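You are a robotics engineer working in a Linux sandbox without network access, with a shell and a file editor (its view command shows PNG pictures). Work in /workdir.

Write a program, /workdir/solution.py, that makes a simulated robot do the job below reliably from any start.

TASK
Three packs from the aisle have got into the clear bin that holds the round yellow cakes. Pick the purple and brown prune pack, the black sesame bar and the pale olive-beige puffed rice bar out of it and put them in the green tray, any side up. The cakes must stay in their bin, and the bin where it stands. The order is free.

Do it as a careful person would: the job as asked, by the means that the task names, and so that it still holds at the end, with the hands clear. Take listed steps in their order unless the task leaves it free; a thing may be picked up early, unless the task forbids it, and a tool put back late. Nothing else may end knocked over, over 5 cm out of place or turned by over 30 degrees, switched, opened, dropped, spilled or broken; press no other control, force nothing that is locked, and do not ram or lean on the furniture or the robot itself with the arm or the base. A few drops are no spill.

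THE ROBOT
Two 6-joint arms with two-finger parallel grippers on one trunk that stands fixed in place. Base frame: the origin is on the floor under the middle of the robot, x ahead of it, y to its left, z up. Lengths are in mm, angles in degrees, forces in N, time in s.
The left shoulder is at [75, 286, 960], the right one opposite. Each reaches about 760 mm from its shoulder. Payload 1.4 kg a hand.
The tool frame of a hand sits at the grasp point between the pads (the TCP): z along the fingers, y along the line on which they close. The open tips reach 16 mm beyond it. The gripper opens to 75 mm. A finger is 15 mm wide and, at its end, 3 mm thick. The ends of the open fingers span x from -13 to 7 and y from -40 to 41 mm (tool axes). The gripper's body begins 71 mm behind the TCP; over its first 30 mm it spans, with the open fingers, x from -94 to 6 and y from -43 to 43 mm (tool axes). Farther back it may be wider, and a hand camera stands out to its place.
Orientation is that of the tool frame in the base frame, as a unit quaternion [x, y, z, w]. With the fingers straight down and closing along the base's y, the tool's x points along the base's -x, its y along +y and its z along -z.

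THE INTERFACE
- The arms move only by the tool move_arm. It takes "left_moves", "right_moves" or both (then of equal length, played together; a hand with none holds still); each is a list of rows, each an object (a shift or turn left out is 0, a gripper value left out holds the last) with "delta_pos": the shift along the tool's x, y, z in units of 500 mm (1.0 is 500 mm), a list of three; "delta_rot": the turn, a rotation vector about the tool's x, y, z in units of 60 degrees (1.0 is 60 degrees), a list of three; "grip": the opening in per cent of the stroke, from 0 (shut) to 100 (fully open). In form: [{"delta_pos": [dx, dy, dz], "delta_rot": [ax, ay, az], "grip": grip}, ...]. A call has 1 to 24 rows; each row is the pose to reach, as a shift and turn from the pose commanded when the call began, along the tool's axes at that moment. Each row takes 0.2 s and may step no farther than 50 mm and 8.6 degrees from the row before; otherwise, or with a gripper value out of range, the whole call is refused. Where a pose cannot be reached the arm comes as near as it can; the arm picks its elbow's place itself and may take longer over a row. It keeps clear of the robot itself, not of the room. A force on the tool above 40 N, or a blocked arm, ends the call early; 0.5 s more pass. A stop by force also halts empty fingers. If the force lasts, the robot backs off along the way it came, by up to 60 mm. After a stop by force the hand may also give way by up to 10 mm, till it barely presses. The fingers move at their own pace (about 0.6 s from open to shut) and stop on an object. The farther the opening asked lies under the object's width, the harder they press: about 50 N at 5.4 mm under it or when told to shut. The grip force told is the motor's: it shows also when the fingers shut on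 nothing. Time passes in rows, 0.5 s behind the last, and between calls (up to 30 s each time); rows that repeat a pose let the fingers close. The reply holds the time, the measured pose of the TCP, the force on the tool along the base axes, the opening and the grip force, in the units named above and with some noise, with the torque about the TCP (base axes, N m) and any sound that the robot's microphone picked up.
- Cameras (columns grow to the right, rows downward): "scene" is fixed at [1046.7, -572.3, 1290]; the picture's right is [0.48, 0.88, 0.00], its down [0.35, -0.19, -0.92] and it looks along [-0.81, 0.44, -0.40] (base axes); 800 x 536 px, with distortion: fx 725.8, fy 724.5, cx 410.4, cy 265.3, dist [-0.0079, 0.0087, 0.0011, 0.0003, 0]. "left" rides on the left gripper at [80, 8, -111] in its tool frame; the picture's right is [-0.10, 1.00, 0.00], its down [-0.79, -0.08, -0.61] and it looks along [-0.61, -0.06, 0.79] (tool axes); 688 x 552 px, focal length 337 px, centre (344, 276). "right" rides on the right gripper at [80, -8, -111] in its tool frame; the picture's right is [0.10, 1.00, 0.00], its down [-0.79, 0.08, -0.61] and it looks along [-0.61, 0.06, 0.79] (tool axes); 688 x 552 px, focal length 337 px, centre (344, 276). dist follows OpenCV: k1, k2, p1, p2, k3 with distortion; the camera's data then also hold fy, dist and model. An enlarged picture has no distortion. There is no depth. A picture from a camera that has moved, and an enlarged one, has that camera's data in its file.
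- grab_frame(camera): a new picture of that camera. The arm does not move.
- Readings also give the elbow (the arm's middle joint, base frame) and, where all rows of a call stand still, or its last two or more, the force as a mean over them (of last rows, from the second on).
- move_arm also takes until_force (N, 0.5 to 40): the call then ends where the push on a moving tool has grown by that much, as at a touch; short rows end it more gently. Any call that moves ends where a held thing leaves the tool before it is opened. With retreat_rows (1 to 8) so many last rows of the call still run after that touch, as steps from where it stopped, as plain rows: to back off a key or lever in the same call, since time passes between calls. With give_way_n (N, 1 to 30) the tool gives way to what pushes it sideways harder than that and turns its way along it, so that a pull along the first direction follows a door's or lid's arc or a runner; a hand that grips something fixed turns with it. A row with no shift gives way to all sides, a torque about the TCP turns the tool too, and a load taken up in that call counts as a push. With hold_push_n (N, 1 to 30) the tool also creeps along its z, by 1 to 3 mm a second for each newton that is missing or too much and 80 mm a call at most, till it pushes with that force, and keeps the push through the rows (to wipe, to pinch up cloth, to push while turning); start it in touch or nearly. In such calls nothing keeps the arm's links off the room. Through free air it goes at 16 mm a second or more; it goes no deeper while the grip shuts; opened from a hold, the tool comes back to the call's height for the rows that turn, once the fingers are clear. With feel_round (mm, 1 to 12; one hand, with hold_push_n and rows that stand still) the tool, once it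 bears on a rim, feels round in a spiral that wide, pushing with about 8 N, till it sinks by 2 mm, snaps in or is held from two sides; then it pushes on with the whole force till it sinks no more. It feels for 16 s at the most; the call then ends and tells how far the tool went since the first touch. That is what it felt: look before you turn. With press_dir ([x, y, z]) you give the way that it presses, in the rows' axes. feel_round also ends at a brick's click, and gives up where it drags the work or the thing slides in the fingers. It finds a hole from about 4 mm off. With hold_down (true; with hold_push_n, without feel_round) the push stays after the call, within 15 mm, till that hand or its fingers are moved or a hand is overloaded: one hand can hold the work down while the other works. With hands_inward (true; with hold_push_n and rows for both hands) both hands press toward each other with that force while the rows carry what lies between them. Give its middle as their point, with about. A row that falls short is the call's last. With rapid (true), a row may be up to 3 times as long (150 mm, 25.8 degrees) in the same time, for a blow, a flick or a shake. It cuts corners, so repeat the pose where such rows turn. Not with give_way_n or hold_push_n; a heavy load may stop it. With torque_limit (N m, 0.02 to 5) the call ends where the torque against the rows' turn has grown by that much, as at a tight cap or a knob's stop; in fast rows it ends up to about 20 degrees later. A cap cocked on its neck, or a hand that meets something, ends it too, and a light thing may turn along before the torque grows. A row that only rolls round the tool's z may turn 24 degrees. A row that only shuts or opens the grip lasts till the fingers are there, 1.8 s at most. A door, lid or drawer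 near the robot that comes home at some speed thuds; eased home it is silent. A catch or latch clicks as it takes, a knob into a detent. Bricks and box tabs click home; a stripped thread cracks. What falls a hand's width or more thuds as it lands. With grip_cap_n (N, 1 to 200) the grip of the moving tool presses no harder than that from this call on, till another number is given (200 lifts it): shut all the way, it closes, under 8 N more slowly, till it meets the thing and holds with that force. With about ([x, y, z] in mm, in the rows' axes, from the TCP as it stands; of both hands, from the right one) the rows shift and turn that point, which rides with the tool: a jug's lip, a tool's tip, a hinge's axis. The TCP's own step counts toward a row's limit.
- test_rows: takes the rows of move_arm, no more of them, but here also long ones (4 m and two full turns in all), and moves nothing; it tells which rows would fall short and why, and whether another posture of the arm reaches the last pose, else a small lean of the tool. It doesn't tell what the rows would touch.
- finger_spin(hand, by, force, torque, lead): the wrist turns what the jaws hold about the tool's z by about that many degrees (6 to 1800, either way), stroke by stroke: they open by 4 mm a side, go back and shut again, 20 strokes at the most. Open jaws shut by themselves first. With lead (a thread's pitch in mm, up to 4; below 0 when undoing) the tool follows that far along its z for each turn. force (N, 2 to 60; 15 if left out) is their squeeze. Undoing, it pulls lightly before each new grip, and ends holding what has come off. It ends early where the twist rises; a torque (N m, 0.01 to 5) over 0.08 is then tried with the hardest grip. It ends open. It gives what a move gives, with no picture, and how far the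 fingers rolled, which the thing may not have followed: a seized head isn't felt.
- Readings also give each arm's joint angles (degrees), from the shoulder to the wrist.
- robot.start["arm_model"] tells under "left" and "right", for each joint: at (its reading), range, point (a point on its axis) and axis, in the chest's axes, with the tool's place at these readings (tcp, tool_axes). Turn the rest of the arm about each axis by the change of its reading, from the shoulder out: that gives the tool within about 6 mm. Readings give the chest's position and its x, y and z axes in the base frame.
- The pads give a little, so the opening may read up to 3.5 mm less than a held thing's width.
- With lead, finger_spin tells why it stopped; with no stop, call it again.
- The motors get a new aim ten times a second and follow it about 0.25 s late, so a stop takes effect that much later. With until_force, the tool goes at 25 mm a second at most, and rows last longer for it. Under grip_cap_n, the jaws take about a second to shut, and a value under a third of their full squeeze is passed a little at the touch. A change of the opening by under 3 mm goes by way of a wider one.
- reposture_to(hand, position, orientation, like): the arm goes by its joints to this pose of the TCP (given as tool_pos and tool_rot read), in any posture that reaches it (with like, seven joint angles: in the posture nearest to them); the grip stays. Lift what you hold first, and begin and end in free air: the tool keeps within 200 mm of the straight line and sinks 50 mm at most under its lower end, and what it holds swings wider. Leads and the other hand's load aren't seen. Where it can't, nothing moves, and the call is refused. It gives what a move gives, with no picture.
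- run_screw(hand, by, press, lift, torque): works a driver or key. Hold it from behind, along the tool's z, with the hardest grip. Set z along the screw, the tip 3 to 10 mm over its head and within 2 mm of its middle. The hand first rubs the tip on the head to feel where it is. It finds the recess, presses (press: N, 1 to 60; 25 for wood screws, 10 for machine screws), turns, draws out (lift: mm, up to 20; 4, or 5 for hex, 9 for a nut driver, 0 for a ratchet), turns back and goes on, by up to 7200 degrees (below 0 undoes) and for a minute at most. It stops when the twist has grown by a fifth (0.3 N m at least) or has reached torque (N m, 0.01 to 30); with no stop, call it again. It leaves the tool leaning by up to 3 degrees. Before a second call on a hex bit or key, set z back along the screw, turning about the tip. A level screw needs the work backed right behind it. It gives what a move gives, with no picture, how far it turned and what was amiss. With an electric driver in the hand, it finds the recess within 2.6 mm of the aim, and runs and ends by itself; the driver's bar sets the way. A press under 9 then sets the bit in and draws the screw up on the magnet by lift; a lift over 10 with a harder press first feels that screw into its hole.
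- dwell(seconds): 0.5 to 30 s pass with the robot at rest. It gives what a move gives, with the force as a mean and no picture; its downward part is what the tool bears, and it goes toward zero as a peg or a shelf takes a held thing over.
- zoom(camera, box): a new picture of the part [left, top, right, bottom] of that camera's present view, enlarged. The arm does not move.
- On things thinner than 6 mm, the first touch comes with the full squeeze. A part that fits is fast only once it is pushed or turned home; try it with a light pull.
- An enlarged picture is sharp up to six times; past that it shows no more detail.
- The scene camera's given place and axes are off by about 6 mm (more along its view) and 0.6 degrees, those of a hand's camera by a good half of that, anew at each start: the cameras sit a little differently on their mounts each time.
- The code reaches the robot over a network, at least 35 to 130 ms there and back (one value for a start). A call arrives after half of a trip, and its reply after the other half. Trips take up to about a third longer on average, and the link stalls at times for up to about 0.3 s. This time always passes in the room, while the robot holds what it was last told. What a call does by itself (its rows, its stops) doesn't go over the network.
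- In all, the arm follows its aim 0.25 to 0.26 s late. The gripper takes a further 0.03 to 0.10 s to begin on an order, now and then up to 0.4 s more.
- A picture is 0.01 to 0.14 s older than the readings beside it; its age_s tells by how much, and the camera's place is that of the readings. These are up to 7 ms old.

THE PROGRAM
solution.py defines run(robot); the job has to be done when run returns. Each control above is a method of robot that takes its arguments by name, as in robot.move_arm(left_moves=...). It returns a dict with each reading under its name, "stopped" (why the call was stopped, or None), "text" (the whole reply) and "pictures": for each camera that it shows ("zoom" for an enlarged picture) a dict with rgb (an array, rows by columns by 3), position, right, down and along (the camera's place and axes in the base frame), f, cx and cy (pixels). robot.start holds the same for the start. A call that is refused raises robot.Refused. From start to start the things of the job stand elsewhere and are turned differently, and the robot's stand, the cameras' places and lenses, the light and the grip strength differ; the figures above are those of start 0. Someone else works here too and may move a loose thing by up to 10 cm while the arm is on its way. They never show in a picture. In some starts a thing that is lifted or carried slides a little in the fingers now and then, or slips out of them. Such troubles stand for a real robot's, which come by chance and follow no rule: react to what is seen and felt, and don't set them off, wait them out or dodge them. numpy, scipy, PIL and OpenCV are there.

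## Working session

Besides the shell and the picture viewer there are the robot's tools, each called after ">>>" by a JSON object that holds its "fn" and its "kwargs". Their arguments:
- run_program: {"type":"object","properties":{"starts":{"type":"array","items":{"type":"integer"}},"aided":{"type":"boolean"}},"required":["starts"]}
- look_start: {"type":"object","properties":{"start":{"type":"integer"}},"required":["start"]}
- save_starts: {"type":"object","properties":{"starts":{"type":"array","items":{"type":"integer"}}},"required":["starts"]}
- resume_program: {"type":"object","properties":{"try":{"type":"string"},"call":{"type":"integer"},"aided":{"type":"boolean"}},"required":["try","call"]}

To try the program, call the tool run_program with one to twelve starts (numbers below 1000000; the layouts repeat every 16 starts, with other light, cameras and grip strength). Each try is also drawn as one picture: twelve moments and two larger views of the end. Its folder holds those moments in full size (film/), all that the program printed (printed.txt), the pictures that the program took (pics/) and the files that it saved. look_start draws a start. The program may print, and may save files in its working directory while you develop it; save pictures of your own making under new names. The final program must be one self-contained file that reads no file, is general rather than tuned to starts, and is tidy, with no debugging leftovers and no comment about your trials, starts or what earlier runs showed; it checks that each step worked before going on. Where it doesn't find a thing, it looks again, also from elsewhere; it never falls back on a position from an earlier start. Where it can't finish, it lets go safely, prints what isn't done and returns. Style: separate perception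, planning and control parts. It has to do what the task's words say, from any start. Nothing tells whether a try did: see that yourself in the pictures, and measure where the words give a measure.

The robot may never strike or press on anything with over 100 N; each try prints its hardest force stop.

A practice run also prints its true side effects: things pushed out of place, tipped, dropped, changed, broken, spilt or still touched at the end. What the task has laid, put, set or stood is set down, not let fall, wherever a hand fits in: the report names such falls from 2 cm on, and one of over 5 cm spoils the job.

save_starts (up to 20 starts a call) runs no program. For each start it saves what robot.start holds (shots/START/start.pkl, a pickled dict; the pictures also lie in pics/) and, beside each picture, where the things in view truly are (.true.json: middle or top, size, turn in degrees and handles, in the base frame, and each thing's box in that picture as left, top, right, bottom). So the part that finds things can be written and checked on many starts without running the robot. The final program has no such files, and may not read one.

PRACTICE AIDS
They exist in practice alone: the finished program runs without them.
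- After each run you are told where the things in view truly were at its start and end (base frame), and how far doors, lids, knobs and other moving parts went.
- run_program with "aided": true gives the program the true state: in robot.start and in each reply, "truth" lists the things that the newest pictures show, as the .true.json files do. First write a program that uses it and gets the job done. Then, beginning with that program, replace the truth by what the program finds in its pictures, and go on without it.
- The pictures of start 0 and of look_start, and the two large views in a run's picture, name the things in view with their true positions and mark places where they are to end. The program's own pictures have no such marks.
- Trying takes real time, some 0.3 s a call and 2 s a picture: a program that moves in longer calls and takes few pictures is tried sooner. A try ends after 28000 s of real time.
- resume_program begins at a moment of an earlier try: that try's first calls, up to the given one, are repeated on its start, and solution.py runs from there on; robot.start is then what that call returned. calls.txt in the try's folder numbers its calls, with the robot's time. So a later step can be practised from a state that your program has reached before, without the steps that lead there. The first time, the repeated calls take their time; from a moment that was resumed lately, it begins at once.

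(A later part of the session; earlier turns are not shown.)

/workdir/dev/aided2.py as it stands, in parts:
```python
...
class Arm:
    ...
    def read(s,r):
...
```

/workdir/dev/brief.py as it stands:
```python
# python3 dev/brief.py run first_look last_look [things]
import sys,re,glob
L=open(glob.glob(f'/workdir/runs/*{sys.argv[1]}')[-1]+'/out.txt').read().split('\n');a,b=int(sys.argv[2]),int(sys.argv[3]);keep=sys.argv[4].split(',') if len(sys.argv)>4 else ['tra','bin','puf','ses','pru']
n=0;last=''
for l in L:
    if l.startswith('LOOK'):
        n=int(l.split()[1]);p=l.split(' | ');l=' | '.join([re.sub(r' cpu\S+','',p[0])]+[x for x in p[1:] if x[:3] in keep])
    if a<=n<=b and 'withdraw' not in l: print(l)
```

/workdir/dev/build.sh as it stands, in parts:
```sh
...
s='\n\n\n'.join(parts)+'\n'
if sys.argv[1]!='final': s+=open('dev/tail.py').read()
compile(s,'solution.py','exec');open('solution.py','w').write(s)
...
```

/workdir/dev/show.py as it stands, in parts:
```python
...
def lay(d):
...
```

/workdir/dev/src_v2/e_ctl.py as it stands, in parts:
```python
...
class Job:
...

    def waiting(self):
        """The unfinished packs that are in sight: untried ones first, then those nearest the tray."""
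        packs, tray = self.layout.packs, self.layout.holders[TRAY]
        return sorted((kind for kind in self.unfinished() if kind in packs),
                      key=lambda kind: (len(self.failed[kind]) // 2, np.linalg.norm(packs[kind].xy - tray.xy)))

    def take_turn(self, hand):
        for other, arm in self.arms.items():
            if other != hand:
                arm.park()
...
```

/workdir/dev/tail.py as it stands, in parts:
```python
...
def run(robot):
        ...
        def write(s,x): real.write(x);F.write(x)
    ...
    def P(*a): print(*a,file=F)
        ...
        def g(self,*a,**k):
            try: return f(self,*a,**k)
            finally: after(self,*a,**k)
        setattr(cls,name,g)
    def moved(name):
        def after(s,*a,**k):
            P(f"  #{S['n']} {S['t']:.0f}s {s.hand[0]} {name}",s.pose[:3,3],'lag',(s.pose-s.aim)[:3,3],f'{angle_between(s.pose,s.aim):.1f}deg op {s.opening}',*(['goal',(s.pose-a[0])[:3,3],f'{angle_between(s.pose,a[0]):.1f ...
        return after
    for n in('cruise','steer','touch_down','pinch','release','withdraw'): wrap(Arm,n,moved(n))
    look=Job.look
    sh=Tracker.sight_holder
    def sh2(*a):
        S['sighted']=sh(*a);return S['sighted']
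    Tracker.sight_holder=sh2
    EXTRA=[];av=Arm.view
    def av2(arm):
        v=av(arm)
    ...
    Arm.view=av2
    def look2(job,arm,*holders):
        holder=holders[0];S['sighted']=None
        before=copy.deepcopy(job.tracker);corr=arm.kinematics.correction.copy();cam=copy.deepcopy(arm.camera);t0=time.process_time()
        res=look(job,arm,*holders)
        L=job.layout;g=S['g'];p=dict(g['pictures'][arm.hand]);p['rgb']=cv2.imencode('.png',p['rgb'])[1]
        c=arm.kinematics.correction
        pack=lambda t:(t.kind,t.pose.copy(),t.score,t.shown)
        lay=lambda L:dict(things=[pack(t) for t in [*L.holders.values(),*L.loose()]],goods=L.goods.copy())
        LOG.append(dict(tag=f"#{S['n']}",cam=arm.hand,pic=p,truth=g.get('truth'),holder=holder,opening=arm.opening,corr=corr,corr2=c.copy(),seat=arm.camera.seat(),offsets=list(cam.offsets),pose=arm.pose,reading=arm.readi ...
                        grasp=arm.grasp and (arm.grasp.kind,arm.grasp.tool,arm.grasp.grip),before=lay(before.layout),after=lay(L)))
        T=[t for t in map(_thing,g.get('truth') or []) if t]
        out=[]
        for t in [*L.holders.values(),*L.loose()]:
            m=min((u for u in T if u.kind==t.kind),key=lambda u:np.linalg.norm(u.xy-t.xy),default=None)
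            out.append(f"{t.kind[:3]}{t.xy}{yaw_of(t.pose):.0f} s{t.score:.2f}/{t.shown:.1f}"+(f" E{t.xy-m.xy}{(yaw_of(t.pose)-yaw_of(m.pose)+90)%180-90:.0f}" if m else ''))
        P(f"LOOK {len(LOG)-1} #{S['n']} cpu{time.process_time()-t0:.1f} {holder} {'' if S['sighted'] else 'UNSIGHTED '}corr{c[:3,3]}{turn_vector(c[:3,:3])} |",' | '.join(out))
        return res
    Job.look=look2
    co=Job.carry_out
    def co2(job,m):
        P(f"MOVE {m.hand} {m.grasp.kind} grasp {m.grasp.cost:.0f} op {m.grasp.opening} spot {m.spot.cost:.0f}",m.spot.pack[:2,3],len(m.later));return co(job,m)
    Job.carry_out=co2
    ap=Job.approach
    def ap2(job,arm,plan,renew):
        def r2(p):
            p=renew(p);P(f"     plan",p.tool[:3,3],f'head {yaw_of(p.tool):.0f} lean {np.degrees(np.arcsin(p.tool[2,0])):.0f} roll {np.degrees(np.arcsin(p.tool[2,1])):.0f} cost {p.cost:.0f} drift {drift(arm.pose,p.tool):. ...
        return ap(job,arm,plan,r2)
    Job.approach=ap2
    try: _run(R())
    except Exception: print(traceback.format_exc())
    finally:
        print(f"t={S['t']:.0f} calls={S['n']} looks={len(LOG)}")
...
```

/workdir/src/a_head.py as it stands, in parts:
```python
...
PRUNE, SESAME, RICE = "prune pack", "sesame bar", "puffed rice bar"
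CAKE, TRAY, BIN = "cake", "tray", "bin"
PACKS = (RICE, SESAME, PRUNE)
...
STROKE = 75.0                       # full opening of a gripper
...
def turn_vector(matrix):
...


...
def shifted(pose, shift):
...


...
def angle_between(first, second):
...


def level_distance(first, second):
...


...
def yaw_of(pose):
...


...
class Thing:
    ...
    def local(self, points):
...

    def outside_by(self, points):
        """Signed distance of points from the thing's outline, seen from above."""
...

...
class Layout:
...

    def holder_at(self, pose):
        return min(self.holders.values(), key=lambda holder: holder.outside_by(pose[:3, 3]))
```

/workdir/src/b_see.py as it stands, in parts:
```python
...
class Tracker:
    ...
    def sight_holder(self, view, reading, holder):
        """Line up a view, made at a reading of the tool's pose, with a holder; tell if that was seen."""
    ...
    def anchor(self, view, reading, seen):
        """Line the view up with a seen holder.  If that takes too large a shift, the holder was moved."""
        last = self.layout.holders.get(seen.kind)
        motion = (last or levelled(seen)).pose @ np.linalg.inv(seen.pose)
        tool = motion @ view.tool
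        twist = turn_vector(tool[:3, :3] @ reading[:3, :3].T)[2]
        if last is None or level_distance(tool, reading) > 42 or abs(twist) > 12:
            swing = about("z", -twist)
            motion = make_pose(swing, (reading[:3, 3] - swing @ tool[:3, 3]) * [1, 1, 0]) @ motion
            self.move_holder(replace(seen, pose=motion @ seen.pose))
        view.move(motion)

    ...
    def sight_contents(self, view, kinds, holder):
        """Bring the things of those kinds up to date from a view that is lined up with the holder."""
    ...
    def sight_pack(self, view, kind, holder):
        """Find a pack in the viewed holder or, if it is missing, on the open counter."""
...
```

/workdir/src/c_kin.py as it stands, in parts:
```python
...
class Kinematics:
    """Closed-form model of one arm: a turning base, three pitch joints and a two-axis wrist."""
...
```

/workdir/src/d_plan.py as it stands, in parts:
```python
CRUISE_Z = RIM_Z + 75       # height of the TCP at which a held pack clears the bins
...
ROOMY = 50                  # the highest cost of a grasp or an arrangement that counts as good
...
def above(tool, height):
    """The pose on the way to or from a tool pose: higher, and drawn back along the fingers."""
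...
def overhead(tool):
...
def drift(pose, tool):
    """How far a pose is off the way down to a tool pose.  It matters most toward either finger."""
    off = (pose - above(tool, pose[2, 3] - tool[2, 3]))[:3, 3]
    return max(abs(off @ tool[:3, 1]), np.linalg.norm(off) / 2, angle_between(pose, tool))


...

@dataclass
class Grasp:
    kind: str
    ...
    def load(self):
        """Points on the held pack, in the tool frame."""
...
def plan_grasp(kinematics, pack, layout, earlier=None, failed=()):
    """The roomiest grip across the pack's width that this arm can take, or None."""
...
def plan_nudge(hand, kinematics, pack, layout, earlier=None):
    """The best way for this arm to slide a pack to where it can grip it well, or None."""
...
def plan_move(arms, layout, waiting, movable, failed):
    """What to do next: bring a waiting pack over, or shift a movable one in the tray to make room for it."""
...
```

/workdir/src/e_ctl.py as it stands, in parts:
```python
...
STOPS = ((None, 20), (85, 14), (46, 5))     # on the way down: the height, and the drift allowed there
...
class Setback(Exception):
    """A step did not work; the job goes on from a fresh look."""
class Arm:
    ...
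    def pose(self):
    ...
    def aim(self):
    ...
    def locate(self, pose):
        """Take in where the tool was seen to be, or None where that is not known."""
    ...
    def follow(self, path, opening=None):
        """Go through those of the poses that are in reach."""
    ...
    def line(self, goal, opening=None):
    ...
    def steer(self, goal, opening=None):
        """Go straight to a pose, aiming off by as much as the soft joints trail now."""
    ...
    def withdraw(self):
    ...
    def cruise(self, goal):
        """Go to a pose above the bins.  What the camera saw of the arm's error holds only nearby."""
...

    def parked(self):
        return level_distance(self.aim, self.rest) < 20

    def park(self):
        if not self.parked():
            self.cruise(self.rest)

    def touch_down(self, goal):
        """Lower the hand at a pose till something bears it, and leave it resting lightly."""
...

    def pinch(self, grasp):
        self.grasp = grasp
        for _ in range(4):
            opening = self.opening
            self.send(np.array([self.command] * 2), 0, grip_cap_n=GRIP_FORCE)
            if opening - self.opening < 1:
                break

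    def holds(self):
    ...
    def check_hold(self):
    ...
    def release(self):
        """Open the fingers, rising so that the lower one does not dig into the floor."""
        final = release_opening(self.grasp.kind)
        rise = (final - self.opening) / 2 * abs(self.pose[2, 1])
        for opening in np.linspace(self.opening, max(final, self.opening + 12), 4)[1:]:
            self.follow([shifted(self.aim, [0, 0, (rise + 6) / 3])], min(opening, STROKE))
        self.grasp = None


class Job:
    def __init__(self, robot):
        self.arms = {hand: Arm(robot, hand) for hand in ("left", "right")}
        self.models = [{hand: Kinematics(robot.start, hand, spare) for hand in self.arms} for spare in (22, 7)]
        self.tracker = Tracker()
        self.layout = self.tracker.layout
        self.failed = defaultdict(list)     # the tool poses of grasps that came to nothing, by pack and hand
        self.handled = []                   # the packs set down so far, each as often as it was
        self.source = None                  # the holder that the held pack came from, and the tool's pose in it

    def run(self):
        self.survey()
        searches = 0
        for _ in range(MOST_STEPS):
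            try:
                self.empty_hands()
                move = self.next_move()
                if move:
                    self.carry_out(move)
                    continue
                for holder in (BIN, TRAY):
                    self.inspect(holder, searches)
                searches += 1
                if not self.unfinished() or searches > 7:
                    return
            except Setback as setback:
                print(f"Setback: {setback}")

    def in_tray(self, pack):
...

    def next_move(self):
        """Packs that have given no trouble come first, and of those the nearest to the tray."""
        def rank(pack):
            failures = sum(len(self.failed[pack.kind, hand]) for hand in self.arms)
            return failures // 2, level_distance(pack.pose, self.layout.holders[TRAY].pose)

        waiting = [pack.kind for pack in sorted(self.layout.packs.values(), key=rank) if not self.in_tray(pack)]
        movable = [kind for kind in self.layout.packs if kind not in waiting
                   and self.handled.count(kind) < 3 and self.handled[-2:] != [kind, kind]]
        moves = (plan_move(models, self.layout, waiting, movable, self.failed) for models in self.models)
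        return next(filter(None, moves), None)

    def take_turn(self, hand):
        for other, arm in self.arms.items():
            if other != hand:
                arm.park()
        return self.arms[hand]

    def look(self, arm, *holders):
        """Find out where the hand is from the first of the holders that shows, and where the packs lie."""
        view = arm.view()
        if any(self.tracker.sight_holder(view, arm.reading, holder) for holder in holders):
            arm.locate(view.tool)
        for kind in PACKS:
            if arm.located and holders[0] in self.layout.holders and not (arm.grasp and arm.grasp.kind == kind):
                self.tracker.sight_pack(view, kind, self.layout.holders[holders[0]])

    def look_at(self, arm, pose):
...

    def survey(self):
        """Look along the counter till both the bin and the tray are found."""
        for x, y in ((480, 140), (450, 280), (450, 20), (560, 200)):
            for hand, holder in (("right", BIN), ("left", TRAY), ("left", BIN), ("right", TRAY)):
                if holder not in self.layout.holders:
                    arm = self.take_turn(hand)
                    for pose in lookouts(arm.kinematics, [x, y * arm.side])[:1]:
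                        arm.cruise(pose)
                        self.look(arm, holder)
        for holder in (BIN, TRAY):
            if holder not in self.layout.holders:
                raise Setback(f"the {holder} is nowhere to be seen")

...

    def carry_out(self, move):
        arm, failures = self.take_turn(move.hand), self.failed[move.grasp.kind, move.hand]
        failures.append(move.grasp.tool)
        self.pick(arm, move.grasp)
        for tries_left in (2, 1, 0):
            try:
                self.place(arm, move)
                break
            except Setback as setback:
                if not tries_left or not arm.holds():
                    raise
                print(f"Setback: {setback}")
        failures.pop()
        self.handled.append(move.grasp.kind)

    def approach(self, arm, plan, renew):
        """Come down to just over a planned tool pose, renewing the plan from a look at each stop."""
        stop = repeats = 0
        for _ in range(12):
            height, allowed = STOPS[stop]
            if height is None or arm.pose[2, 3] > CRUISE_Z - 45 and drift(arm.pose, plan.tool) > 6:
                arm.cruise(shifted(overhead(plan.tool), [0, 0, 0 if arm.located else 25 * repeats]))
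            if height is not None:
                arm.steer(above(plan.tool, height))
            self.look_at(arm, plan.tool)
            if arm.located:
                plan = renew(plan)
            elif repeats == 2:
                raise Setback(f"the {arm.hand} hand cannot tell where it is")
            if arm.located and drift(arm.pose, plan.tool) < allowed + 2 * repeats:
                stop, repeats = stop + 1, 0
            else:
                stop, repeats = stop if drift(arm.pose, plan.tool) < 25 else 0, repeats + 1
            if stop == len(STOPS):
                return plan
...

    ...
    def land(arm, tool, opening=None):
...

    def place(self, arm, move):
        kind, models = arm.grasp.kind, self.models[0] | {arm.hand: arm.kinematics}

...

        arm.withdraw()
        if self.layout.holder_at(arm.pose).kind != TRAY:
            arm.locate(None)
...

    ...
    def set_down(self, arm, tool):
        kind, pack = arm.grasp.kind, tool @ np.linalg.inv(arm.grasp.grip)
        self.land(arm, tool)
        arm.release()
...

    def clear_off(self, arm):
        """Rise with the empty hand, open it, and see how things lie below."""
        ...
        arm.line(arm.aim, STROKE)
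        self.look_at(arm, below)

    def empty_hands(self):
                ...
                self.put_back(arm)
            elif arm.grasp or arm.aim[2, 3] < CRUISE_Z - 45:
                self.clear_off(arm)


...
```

```bash
cd /workdir && python3 dev/brief.py 012_start28 17 44 tra,bin | grep -E "LOOK|MOVE|touch|rele|pinch" | sed -E 's/ s([0-9.]+)\/[0-9.]+//g' | cut -c1-150; python3 dev/show.py 012_start28 20,21,42,43,31,32 3 520
```

```text
LOOK 17 #76 tray corr[2 -1 5][2 0 -1] | bin[562 -160]1 | tra[484 154]-52 E[1 -3]3
  #83 154s l touch_down [507 185 825] lag [-0 1 5] 0.6deg op 74.8 goal [-0 0 2] 1.8deg read z 819.8
  #86 160s l pinch [508 186 824] lag [0 2 5] 0.6deg op 7.0
LOOK 18 #89 tray corr[-6 -3 0][2 -1 -1] | bin[562 -160]1 | tra[484 154]-52 E[2 -4]3
LOOK 19 #92 tray corr[1 -4 5][2 -0 -1] | bin[562 -160]1 | tra[484 154]-52 E[2 -4]3
LOOK 20 #94 tray corr[0 -4 6][3 0 -1] | bin[562 -160]1 | tra[484 154]-52 E[2 -4]3
  #101 188s l touch_down [432 194 828] lag [3 3 5] 0.8deg op 7.0 goal [2 1 6] 0.8deg read z 822.8
  #104 191s l release [431 191 831] lag [2 -0 1] 0.6deg op 47.6
LOOK 21 #107 tray corr[9 -15 3][2 -0 -1] | bin[562 -160]1 | tra[484 154]-52 E[12 -15]3
MOVE right puffed rice bar grasp 63 op 67 spot 12 [523 149] 1
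LOOK 22 #111 bin corr[12 -0 -1][-3 3 2] | bin[562 -160]1 E[12 0]1 | tra[484 154]-52 E[12 -15]3
MOVE right prune pack grasp 14 op 75.0 spot 2 [477 105] 0
LOOK 23 #114 bin corr[5 -1 1][-3 1 1] | bin[562 -160]1 E[12 0]1 | tra[484 154]-52 E[12 -15]3
LOOK 24 #117 bin corr[11 -4 4][-2 2 3] | bin[562 -160]1 E[12 0]1 | tra[484 154]-52 E[12 -15]3
LOOK 25 #119 bin corr[12 -3 2][-3 3 2] | bin[562 -160]1 E[12 0]1 | tra[484 154]-52 E[12 -15]3
LOOK 26 #121 bin corr[13 -1 2][-4 3 2] | bin[562 -160]1 E[12 0]1 | tra[484 154]-52 E[12 -15]3
  #128 243s r touch_down [576 -213 825] lag [-1 3 5] 1.1deg op 75.0 goal [-2 1 2] 1.8deg read z 823.5
  #133 251s r pinch [578 -216 824] lag [1 0 4] 1.0deg op 14.3
LOOK 27 #136 tray corr[16 -37 0][0 -1 3] | bin[562 -160]1 E[12 0]1 | tra[484 154]-52 E[12 -15]3
LOOK 28 #138 tray corr[0 0 -5][-1 1 0] | bin[562 -160]1 E[12 0]1 | tra[463 189]-56 E[-9 20]-1
LOOK 29 #141 tray corr[-5 9 -11][-2 -1 0] | bin[562 -160]1 E[12 0]1 | tra[463 189]-56 E[-9 20]-1
LOOK 30 #143 tray corr[-4 10 -13][-2 -2 0] | bin[562 -160]1 E[12 0]1 | tra[463 189]-56 E[-9 20]-1
  #153 277s r touch_down [468 143 818] lag [1 2 4] 1.1deg op 6.3 goal [3 3 -14] 1.5deg read z 830.6
  #156 280s r release [467 141 829] lag [0 0 -3] 0.8deg op 52.2
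LOOK 31 #159 tray corr[-1 13 -6][-4 1 0] | bin[562 -160]1 E[12 0]1 | tra[463 189]-56 E[-9 22]0
LOOK 32 #162 bin corr[19 5 -8][-1 5 2] | bin[562 -160]1 E[12 0]1 | tra[463 189]-56 E[-9 22]0
LOOK 33 #167 tray corr[-12 27 -2][2 -1 -2] | bin[562 -160]1 E[12 0]1 | tra[463 189]-56 E[-9 22]0
LOOK 34 #171 bin corr[14 -9 2][-2 3 2] | bin[562 -160]1 E[12 0]1 | tra[463 189]-56 E[-9 22]0
LOOK 35 #174 tray corr[-11 35 5][1 -0 -3] | bin[541 -147]-1 E[-9 13]-1 | tra[463 189]-56 E[-9 22]0
MOVE left prune pack grasp 2 op 75.0 spot 10 [442 133] 1
LOOK 36 #176 tray corr[-11 27 7][2 -1 -2] | bin[543 -142]0 | tra[463 189]-56 E[-9 22]0
LOOK 37 #178 tray corr[-11 26 7][2 -1 -2] | bin[543 -141]-0 E[-7 19]-0 | tra[463 189]-56 E[-9 22]0
LOOK 38 #181 tray corr[-9 22 6][2 -1 -3] | bin[543 -141]-0 E[-7 19]-0 | tra[463 189]-56 E[-9 22]0
LOOK 39 #183 tray corr[-7 21 6][2 -0 -4] | bin[543 -141]-0 E[-7 19]-0 | tra[463 189]-56 E[-9 22]0
  #190 355s l touch_down [477 150 827] lag [-1 -2 5] 0.3deg op 74.6 goal [-1 -1 5] 0.1deg read z 821.3
  #193 361s l pinch [477 150 826] lag [-1 -2 4] 0.4deg op 6.9
LOOK 40 #196 tray corr[-11 24 7][2 -1 -3] | bin[543 -141]-0 E[-7 19]-0 | tra[463 189]-56 E[-10 20]0
LOOK 41 #199 tray corr[-12 25 9][0 -1 -4] | bin[543 -141]-0 E[-7 19]-0 | tra[463 189]-56 E[-10 20]0
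LOOK 42 #201 tray corr[-7 21 9][1 0 -4] | bin[543 -141]-0 E[-7 19]-0 | tra[463 189]-56 E[-10 20]0
  #208 383s l touch_down [442 130 829] lag [-2 -3 5] 0.3deg op 6.0 goal [-1 -2 7] 0.4deg read z 819.9
  #211 387s l release [445 134 831] lag [1 1 0] 0.7deg op 52.1
LOOK 43 #214 tray corr[3 35 8][1 -0 -1] | bin[555 -133]-1 E[5 27]-1 | tra[463 189]-56 E[0 28]2
MOVE right puffed rice bar grasp 69 op 67 spot 16 [506 176] 0
LOOK 44 #218 bin corr[-7 28 -9][-4 -0 -0] | bin[555 -133]-1 E[5 27]-1 | tra[463 189]-56 E[0 28]2
```

View /workdir/pics/m.jpg

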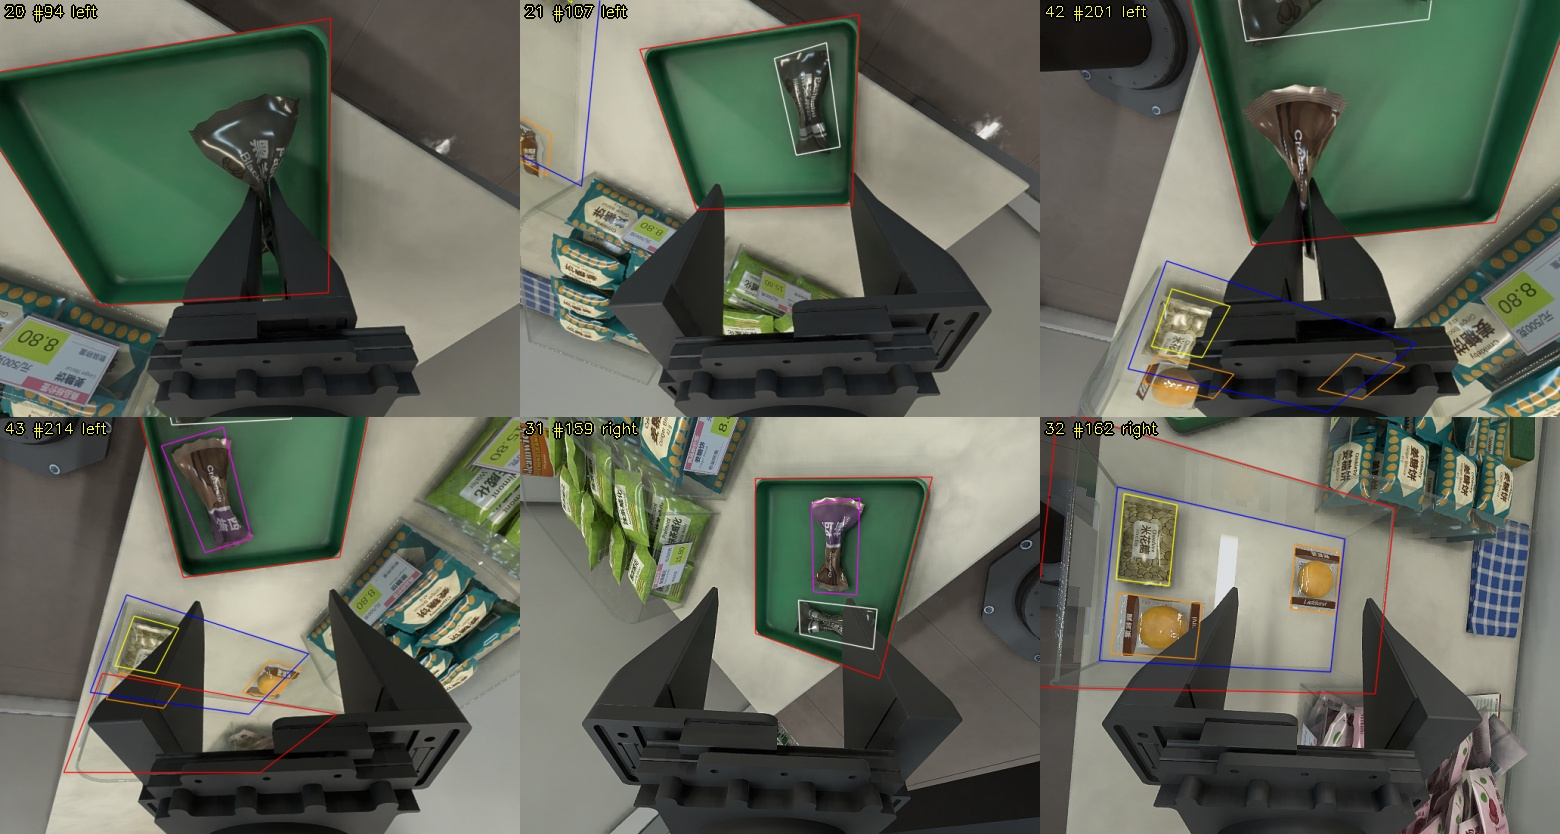

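```bash
cd /workdir && python3 - <<'P'
s=open('src/b_see.py').read()
s=s.replace("level_distance(tool, reading) > 42","level_distance(tool, reading) > 52")
open('src/b_see.py','w').write(s)

s=open('src/d_plan.py').read()
s=s.replace('''    return max(abs(off @ tool[:3, 1]), np.linalg.norm(off) / 2, angle_between(pose, tool))''','''    twist = turn_vector(pose[:3, :3] @ tool[:3, :3].T)[2]
    return max(abs(off @ tool[:3, 1]), np.linalg.norm(off) / 2, abs(twist))''')
s=s.replace('''@dataclass
class Spots:''','''def plan_clearing(arms, pack, layout):
    """A nudge for a pack that no arm can grip well where it lies; None if it needs or allows none."""
    if any(grasp and grasp.cost < 0.8 * ROOMY for grasp in (plan_grasp(arm, pack, layout) for arm in arms.values())):
        return None
    nudges = (plan_nudge(hand, arm, pack, layout) for hand, arm in arms.items())
    return min(filter(None, nudges), key=lambda nudge: nudge.cost, default=None)


@dataclass
class Spots:''')
open('src/d_plan.py','w').write(s)

s=open('src/e_ctl.py').read()
s=s.replace('''                move = self.next_move()
                if move:
                    self.carry_out(move)
                    continue
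''','''                if self.clear_a_pack() or self.move_a_pack():
                    continue
''')
a=s.index('    def next_move(self)');b=s.index('    def take_turn')
s=s[:a]+'''    def waiting(self):
        """The packs outside the tray: first those that have given no trouble, and of them the nearest."""
        def rank(pack):
            failures = sum(len(self.failed[pack.kind, hand]) for hand in self.arms)
            return failures // 2, level_distance(pack.pose, self.layout.holders[TRAY].pose)

        return [pack.kind for pack in sorted(self.layout.packs.values(), key=rank) if not self.in_tray(pack)]

'''+s[b:]
a=s.index('    def look(self');b=s.index('    def survey')
s=s[:a]+'''    def look(self, arm, holders, kinds=(CAKE, *PACKS)):
        """Find out where the hand is from the first of the holders that shows, and how things lie."""
        view = arm.view()
        if any(self.tracker.sight_holder(view, arm.reading, holder) for holder in holders):
            arm.locate(view.tool)
        if arm.located and holders[0] in self.layout.holders:
            lying = [kind for kind in kinds if arm.grasp is None or kind != arm.grasp.kind]
            self.tracker.sight_contents(view, lying, self.layout.holders[holders[0]])

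'''+s[b:]
s=s.replace("self.look(arm, holder)","self.look(arm, [holder])")
a=s.index('    def carry_out(self');b=s.index('    def place(self')
s=s[:a]+'''    def clear_a_pack(self):
        """Slide a cramped pack into the clear; tell whether there was one."""
        nudges = (plan_clearing(self.models[0], self.layout.packs[kind], self.layout)
                  for kind in self.waiting() if self.nudged.count(kind) < 3)
        nudge = next(filter(None, nudges), None)
        if nudge:
            self.nudged.append(nudge.kind)
            self.slide(self.take_turn(nudge.hand), nudge)
        return nudge is not None

    def move_a_pack(self):
        """Carry the pack over that is due; tell whether there was one."""
        waiting = self.waiting()
        movable = [kind for kind in self.layout.packs if kind not in waiting
                   and self.handled.count(kind) < 3 and self.handled[-2:] != [kind, kind]]
        moves = (plan_move(models, self.layout, waiting, movable, self.failed) for models in self.models)
        move = next(filter(None, moves), None)
        if move:
            self.carry_out(move)
        return move is not None

    def carry_out(self, move):
        arm, failures = self.take_turn(move.hand), self.failed[move.grasp.kind, move.hand]
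        failures.append(move.grasp.tool)
        self.pick(arm, move.grasp, failures[:-1])
        for tries_left in (2, 1, 0):
            try:
                self.place(arm, move)
                break
            except Setback as setback:
                if not tries_left or not arm.holds():
                    raise
                print(f"Setback: {setback}")
        failures.pop()
        self.handled.append(move.grasp.kind)

    def approach(self, arm, plan, renew):
        """Come down to just over a planned tool pose, renewing the plan from a look at each stop."""
        stop = repeats = 0
        for _ in range(12):
            height, allowed = STOPS[stop]
            if height is None or arm.is_high() and drift(arm.pose, plan.tool) > 6:
                arm.cruise(shifted(overhead(plan.tool), [0, 0, 0 if arm.located else 25 * repeats]))
            if height is not None:
                arm.steer(above(plan.tool, height))
            self.look(arm, self.layout.around(plan.tool), (CAKE, *PACKS) if arm.is_high() or arm.grasp else [plan.kind])
            if arm.located:
                plan = renew(plan)
            elif repeats == 2:
                raise Setback(f"the {arm.hand} hand cannot tell where it is")
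            if arm.located and drift(arm.pose, plan.tool) < allowed + 2 * repeats:
                stop, repeats = stop + 1, 0
            else:
                stop, repeats = stop if drift(arm.pose, plan.tool) < 17 else 0, repeats + 1
            if stop == len(STOPS):
                return plan
        raise Setback(f"the {arm.hand} hand found no steady aim")

    def approach_pack(self, arm, plan, planner):
        """Come down over a lying pack.  The planner makes a new plan from the pack and the earlier pose."""
        planned = self.layout.packs[plan.kind].pose

        def renew(earlier):
            pack = self.layout.packs.get(plan.kind)
            if pack is None or level_distance(pack.pose, planned) > 22:
                raise Setback(f"the {plan.kind} is not where it was")
            renewed = planner(arm.kinematics, pack, self.layout, earlier.tool)
            if renewed is None:
                raise Setback(f"the {arm.hand} hand has no room at the {plan.kind}")
            return renewed

        return self.approach(arm, plan, renew)

    def slide(self, arm, nudge):
        nudge = self.approach_pack(arm, nudge, partial(plan_nudge, arm.hand))
        arm.land(nudge.tool, nudge.opening)
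        arm.lift_off()
        arm.line(shifted(arm.aim, 1.15 * nudge.shift))
        arm.line(shifted(arm.aim, [0, 0, 30]))
        self.clear_off(arm)

    def pick(self, arm, grasp, failures):
        kind, packs = grasp.kind, self.layout.packs
        grasp = self.approach_pack(arm, grasp, partial(plan_grasp, failed=failures))
        arm.land(grasp.tool, grasp.opening)
        holder = self.layout.holders[self.layout.around(grasp.tool)[0]]
        self.tracker.sight_pack(arm.view(), kind, holder)
        if kind not in packs or any(np.abs(packs[kind].local(arm.pose[:3, 3]) - grasp.grip[:3, 3])[:2] > (22, 14)):
            raise Setback(f"the {kind} is not between the fingers")
        arm.pinch(grasp)
        if not arm.holds():
            arm.release()
            raise Setback(f"the {arm.hand} hand has missed the {kind}")
        del packs[kind]
        self.source = holder.kind, np.linalg.inv(holder.pose) @ grasp.tool
        arm.withdraw()
        arm.check_hold()

'''+s[b:]
s=s.replace("        if self.layout.holder_at(arm.pose).kind != TRAY:","        if self.layout.around(arm.pose)[0] != TRAY:")
s=s.replace("self.land(arm, tool)","arm.land(tool)")
s=s.replace("self.look_at(arm, below)","self.look(arm, self.layout.around(below))")
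s=s.replace("arm.grasp or arm.aim[2, 3] < CRUISE_Z - 45","arm.grasp or not arm.is_high()")
s=s.replace('''    def parked(self):
        return level_distance(self.aim, self.rest) < 20

    def park(self):
        if not self.parked():
''','''    def is_high(self):
        return self.pose[2, 3] > CRUISE_Z - 50

    def park(self):
        if level_distance(self.aim, self.rest) > 20:
''')
s=s.replace('''    def pinch(self, grasp):''','''    def land(self, tool, opening=None):
        self.steer(above(tool, 37), opening)
        self.touch_down(tool)
        if self.pose[2, 3] > tool[2, 3] + 24:
            raise Setback(f"the {self.hand} hand met something on its way down")

    def lift_off(self):
        """Raise the hand till the fingertips just leave what they rest on."""
        height = self.pose[2, 3]
        while self.pose[2, 3] < height + 1.5 and self.aim[2, 3] < height + 16:
            self.follow([shifted(self.aim, [0, 0, 4])])

    def pinch(self, grasp):''')
s=s.replace('''        for opening in np.linspace(self.opening, max(final, self.opening + 12), 4)[1:]:
            self.follow([shifted(self.aim, [0, 0, (rise + 6) / 3])], min(opening, STROKE))''','''        self.lift_off()
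        for opening in np.linspace(self.opening, max(final, self.opening + 12), 4)[1:]:
            self.follow([shifted(self.aim, [0, 0, rise / 3])], min(opening, STROKE))''')
s=s.replace('''        self.source = None ''','''        self.nudged = []
        self.source = None ''')
s=s.replace('''                arm.steer(above(plan.tool, height))
''','''                arm.steer(above(plan.tool, height), None if arm.grasp else plan.opening)
''')
open('src/e_ctl.py','w').write(s)

s=open('src/a_head.py').read()
a=s.index('    def holder_at')
s=s[:a]+'''    def around(self, pose):
        """The kind of holder that a pose is over, or else both kinds, the nearer one first."""
        kinds = sorted(self.holders, key=lambda kind: self.holders[kind].outside_by(pose[:3, 3]))
        return kinds[:1] if self.holders[kinds[0]].outside_by(pose[:3, 3]) < 0 else kinds
'''
open('src/a_head.py','w').write(s)
s=open('dev/tail.py').read()
s=s.replace("def look2(job,arm,*holders):","def look2(job,arm,holders,*a):").replace("res=look(job,arm,*holders)","res=look(job,arm,holders,*a)")
s=s.replace("'release','withdraw')","'release','withdraw','lift_off')")
s=s.replace("    ap=Job.approach\n","""    sl=Job.slide
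    def sl2(job,arm,n):
        P(f"MOVE nudge {n.hand} {n.kind} {n.cost:.0f}",n.shift);return sl(job,arm,n)
    Job.slide=sl2
    ap=Job.approach
""")
s=s.replace("        P(f\"MOVE {m.hand}","        if len(job.handled)>=globals().get('STOP_AFTER',99): raise KeyError('stop')\n        P(f\"MOVE {m.hand}")
open('dev/tail.py','w').write(s)
P
cat > dev/t5.py <<'P'
__name__='x';exec(open('dev/show.py').read())
LOG,st=load('012_start28');A={h:Kinematics(st,h,22) for h in('left','right')}
for dx in (30,20,14,10,5,0,-5,-10,-14):
    L=lay(LOG[5]['after']);p=L.packs[RICE];p.pose[0,3]+=dx;t0=time.time()
    g=plan_grasp(A['right'],p,L);n=plan_clearing(A,p,L)
    print(L.holders[BIN].local(p.pose[:3,3]),g and round(g.cost),n and (n.hand,round(n.cost),n.shift,round(yaw_of(n.tool))),round(time.time()-t0,1))
P
export OMP_NUM_THREADS=1 OPENBLAS_NUM_THREADS=1; python3 dev/t5.py; dev/build.sh
```

```text
[-86.65  42.91 -45.  ] 15 None 1.3
[-96.65  43.05 -45.  ] 26 None 1.3
[-102.65   43.13  -45.  ] 33 None 1.3
[-106.65   43.18  -45.  ] 37 None 1.3
[-111.65   43.25  -45.  ] 48 ('right', 13, array([44.56, 20.96,  0.  ]), 135) 6.0
[-116.65   43.32  -45.  ] None ('right', 19, array([44.56, 20.96,  0.  ]), 135) 6.1
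[-121.65   43.39  -45.  ] None ('right', 34, array([44.56, 20.96,  0.  ]), 135) 6.3
[-126.65   43.45  -45.  ] None ('right', 40, array([44.56, 20.96,  0.  ]), 150) 6.5
[-130.65   43.51  -45.  ] None ('right', 53, array([44.56, 20.96,  0.  ]), 150) 4.8
```

```bash
cd /workdir; ls; wc -l src/*.py; cat dev/build.sh; cat src/a_head.py
```

```text
dev
pics
runs
shots
solution.py
src
start0
  186 src/a_head.py
  555 src/b_see.py
   92 src/c_kin.py
  331 src/d_plan.py
  386 src/e_ctl.py
 1550 total
#!/bin/sh
cd /workdir
python3 - "$1" <<'P'
import sys
parts=[open(f'src/{f}.py').read().strip('\n') for f in ('a_head','b_see','c_kin','d_plan','e_ctl')]
s='\n\n\n'.join(parts)+'\n'
if sys.argv[1]!='final': s+=open('dev/tail.py').read()
compile(s,'solution.py','exec');open('solution.py','w').write(s)
P
"""Move the three stray packs out of the cake bin and set them down in the green tray.

Lengths are in mm and angles in degrees.  A pose is a 4 x 4 matrix in the base frame.
"""
from collections import defaultdict
from dataclasses import dataclass, field, replace
from functools import cache, partial

import cv2
import numpy as np
from scipy.spatial import ConvexHull, KDTree
from scipy.spatial.transform import Rotation

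# ======================================================================================
# The things of the job
# ======================================================================================

PRUNE, SESAME, RICE = "prune pack", "sesame bar", "puffed rice bar"
CAKE, TRAY, BIN = "cake", "tray", "bin"
PACKS = (RICE, SESAME, PRUNE)
SIZE = {PRUNE: (104, 56, 22), SESAME: (104, 52, 21), RICE: (104, 58, 28),
        CAKE: (96, 74, 30), TRAY: (210, 190, 30), BIN: (320, 220, 125)}
TRAY_TAPER, TRAY_CORNER = 2.0, 10.0
WALL = 3.0                          # thickness of the walls of the bin and the tray
COUNTER_Z = 800.0
FLOOR_Z = COUNTER_Z + 3.5           # inside the bin and the tray
RIM_Z = COUNTER_Z + SIZE[BIN][2]
FRONT_RIM_Z = COUNTER_Z + 88        # the bin's front wall is lower than the others

STROKE = 75.0                       # full opening of a gripper
TIP = 16.0                          # how far the fingertips reach beyond the TCP


# ======================================================================================
# Geometry
# ======================================================================================

def turn(vector):
    """Rotation matrices from rotation vectors in degrees."""
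    vector = np.asarray(vector, float)
    flat = Rotation.from_rotvec(vector.reshape(-1, 3), degrees=True).as_matrix()
    return flat.reshape(vector.shape + (3,))


def turn_vector(matrix):
    return Rotation.from_matrix(matrix).as_rotvec(degrees=True)


def about(axis, angle):
    """Rotation matrices about the axis "x", "y" or "z"."""
    return turn(np.multiply.outer(angle, np.eye(3)["xyz".index(axis)]))


def make_pose(axes, position):
    axes, position = np.asarray(axes, float), np.asarray(position, float)
    pose = np.zeros(np.broadcast_shapes(axes.shape[:-2], position.shape[:-1]) + (4, 4))
    pose[..., :3, :3], pose[..., :3, 3], pose[..., 3, 3] = axes, position, 1
    return pose


def shifted(pose, shift):
    return make_pose(pose[..., :3, :3], pose[..., :3, 3] + shift)


def corrected(pose, correction):
    """A pose turned on the spot by the axes of the correction, and shifted by its position."""
    return make_pose(correction[:3, :3] @ pose[..., :3, :3], pose[..., :3, 3] + correction[:3, 3])


def correction_from(pose, wanted):
    return make_pose(wanted[:3, :3] @ pose[:3, :3].T, wanted[:3, 3] - pose[:3, 3])


def uncorrected(pose, correction):
    return corrected(pose, make_pose(correction[:3, :3].T, -correction[:3, 3]))


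def apply(pose, points):
    """Points (n x 3) given in the frame of each pose, in the base frame."""
    return points @ np.swapaxes(pose[..., :3, :3], -1, -2) + pose[..., None, :3, 3]


def between(start, goal, share):
    """The poses at shares of the straight way from one pose to another."""
    share = np.asarray(share, float)[..., None]
    swing = turn_vector(goal[:3, :3] @ start[:3, :3].T)
    return make_pose(turn(share * swing) @ start[:3, :3], start[:3, 3] + share * (goal - start)[:3, 3])


def angle_between(first, second):
    trace = (first[..., :3, :3] * second[..., :3, :3]).sum((-1, -2))
    return np.degrees(np.arccos(np.clip((trace - 1) / 2, -1, 1)))


def level_distance(first, second):
    return np.linalg.norm(first[..., :2, 3] - second[..., :2, 3], axis=-1)


def tool_axes(heading, lean=0.0):
    """Fingers down with the camera's side toward heading, and that side raised by lean."""
    return about("z", heading) @ about("x", 180.0) @ about("y", lean)


def grid(*values):
    """Every combination of the values, one in each row."""
    return np.stack(np.meshgrid(*values, indexing="ij"), -1).reshape(-1, len(values)).astype(float)


def flat_poses(xy, height, yaw):
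    """Level poses at every one of the places, turned by every one of the angles."""
    positions = np.c_[np.reshape(xy, (-1, 2)), np.full(np.size(xy) // 2, height)]
    return make_pose(about("z", np.ravel(yaw)), positions[:, None]).reshape(-1, 4, 4)


def yaw_of(pose):
    return np.degrees(np.arctan2(pose[..., 1, 0], pose[..., 0, 0]))


def box_distance(over):
    """Signed distance from a box, given how far a point lies beyond each pair of its faces."""
    return np.linalg.norm(np.maximum(over, 0), axis=-1) + np.minimum(over.max(-1), 0)


def finger_points(opening, side):
    """Points on one finger, in the tool frame."""
    points = []
    for z in np.linspace(TIP, -66, 10):
        heel = np.interp(-z, [-TIP, 0, 20, 40, 56], [-10, -18, -30, -52, -94])
        thickness = np.interp(-z, [-TIP, 11, 48], [3.5, 6.5, 24])
        across = np.linspace(heel, 7, int((7 - heel) // 12) + 2)
        points.append(grid(across, side * (opening / 2 + np.array([0, thickness])), [z]))
    return np.vstack(points)


def palm_points(opening):
    """Points on the gripper's body, in the tool frame."""
    wide = max(opening / 2 + 24, 43)
    return np.vstack([grid(np.linspace(-94, 7, 9), np.linspace(-wide, wide, 10), [-66]),
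                      grid([7], [-43, 0, 43], [-59]),
                      grid([-94, -44, 7], [-43, 0, 43], [-86, -101])])


@dataclass
class Thing:
    kind: str
    pose: np.ndarray        # of its middle, with x along its length
    score: float = 1.0      # how well the picture bore it out
    shown: float = 1.0      # the share of it that was in view

    @property
    def xy(self):
        return self.pose[:2, 3]

    @property
    def half(self):
        return np.array(SIZE[self.kind]) / 2

    def local(self, points):
        return (points - self.pose[:3, 3]) @ self.pose[:3, :3]

    def outside_by(self, points):
        """Signed distance of points from the thing's outline, seen from above."""
        return box_distance(np.abs(self.local(points)[..., :2]) - self.half[:2])

    def holds(self, other):
        return self.outside_by(other.pose[:3, 3]) < 0

    def corners(self):
        return apply(self.pose, grid([-1, 1], [-1, 1], [0]) * self.half)


@dataclass
class Layout:
    """Where the things are, as far as that is known."""
    packs: dict = field(default_factory=dict)           # those that lie somewhere, by kind
    holders: dict = field(default_factory=dict)         # the bin and the tray, by kind
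    cakes: list = field(default_factory=list)
    goods: np.ndarray = field(default_factory=lambda: np.zeros((0, 3)))     # places of other wares

    def loose(self, but=None):
        return self.cakes + [pack for kind, pack in self.packs.items() if kind != but]

    def around(self, pose):
        """The kind of holder that a pose is over, or else both kinds, the nearer one first."""
        kinds = sorted(self.holders, key=lambda kind: self.holders[kind].outside_by(pose[:3, 3]))
        return kinds[:1] if self.holders[kinds[0]].outside_by(pose[:3, 3]) < 0 else kinds
```

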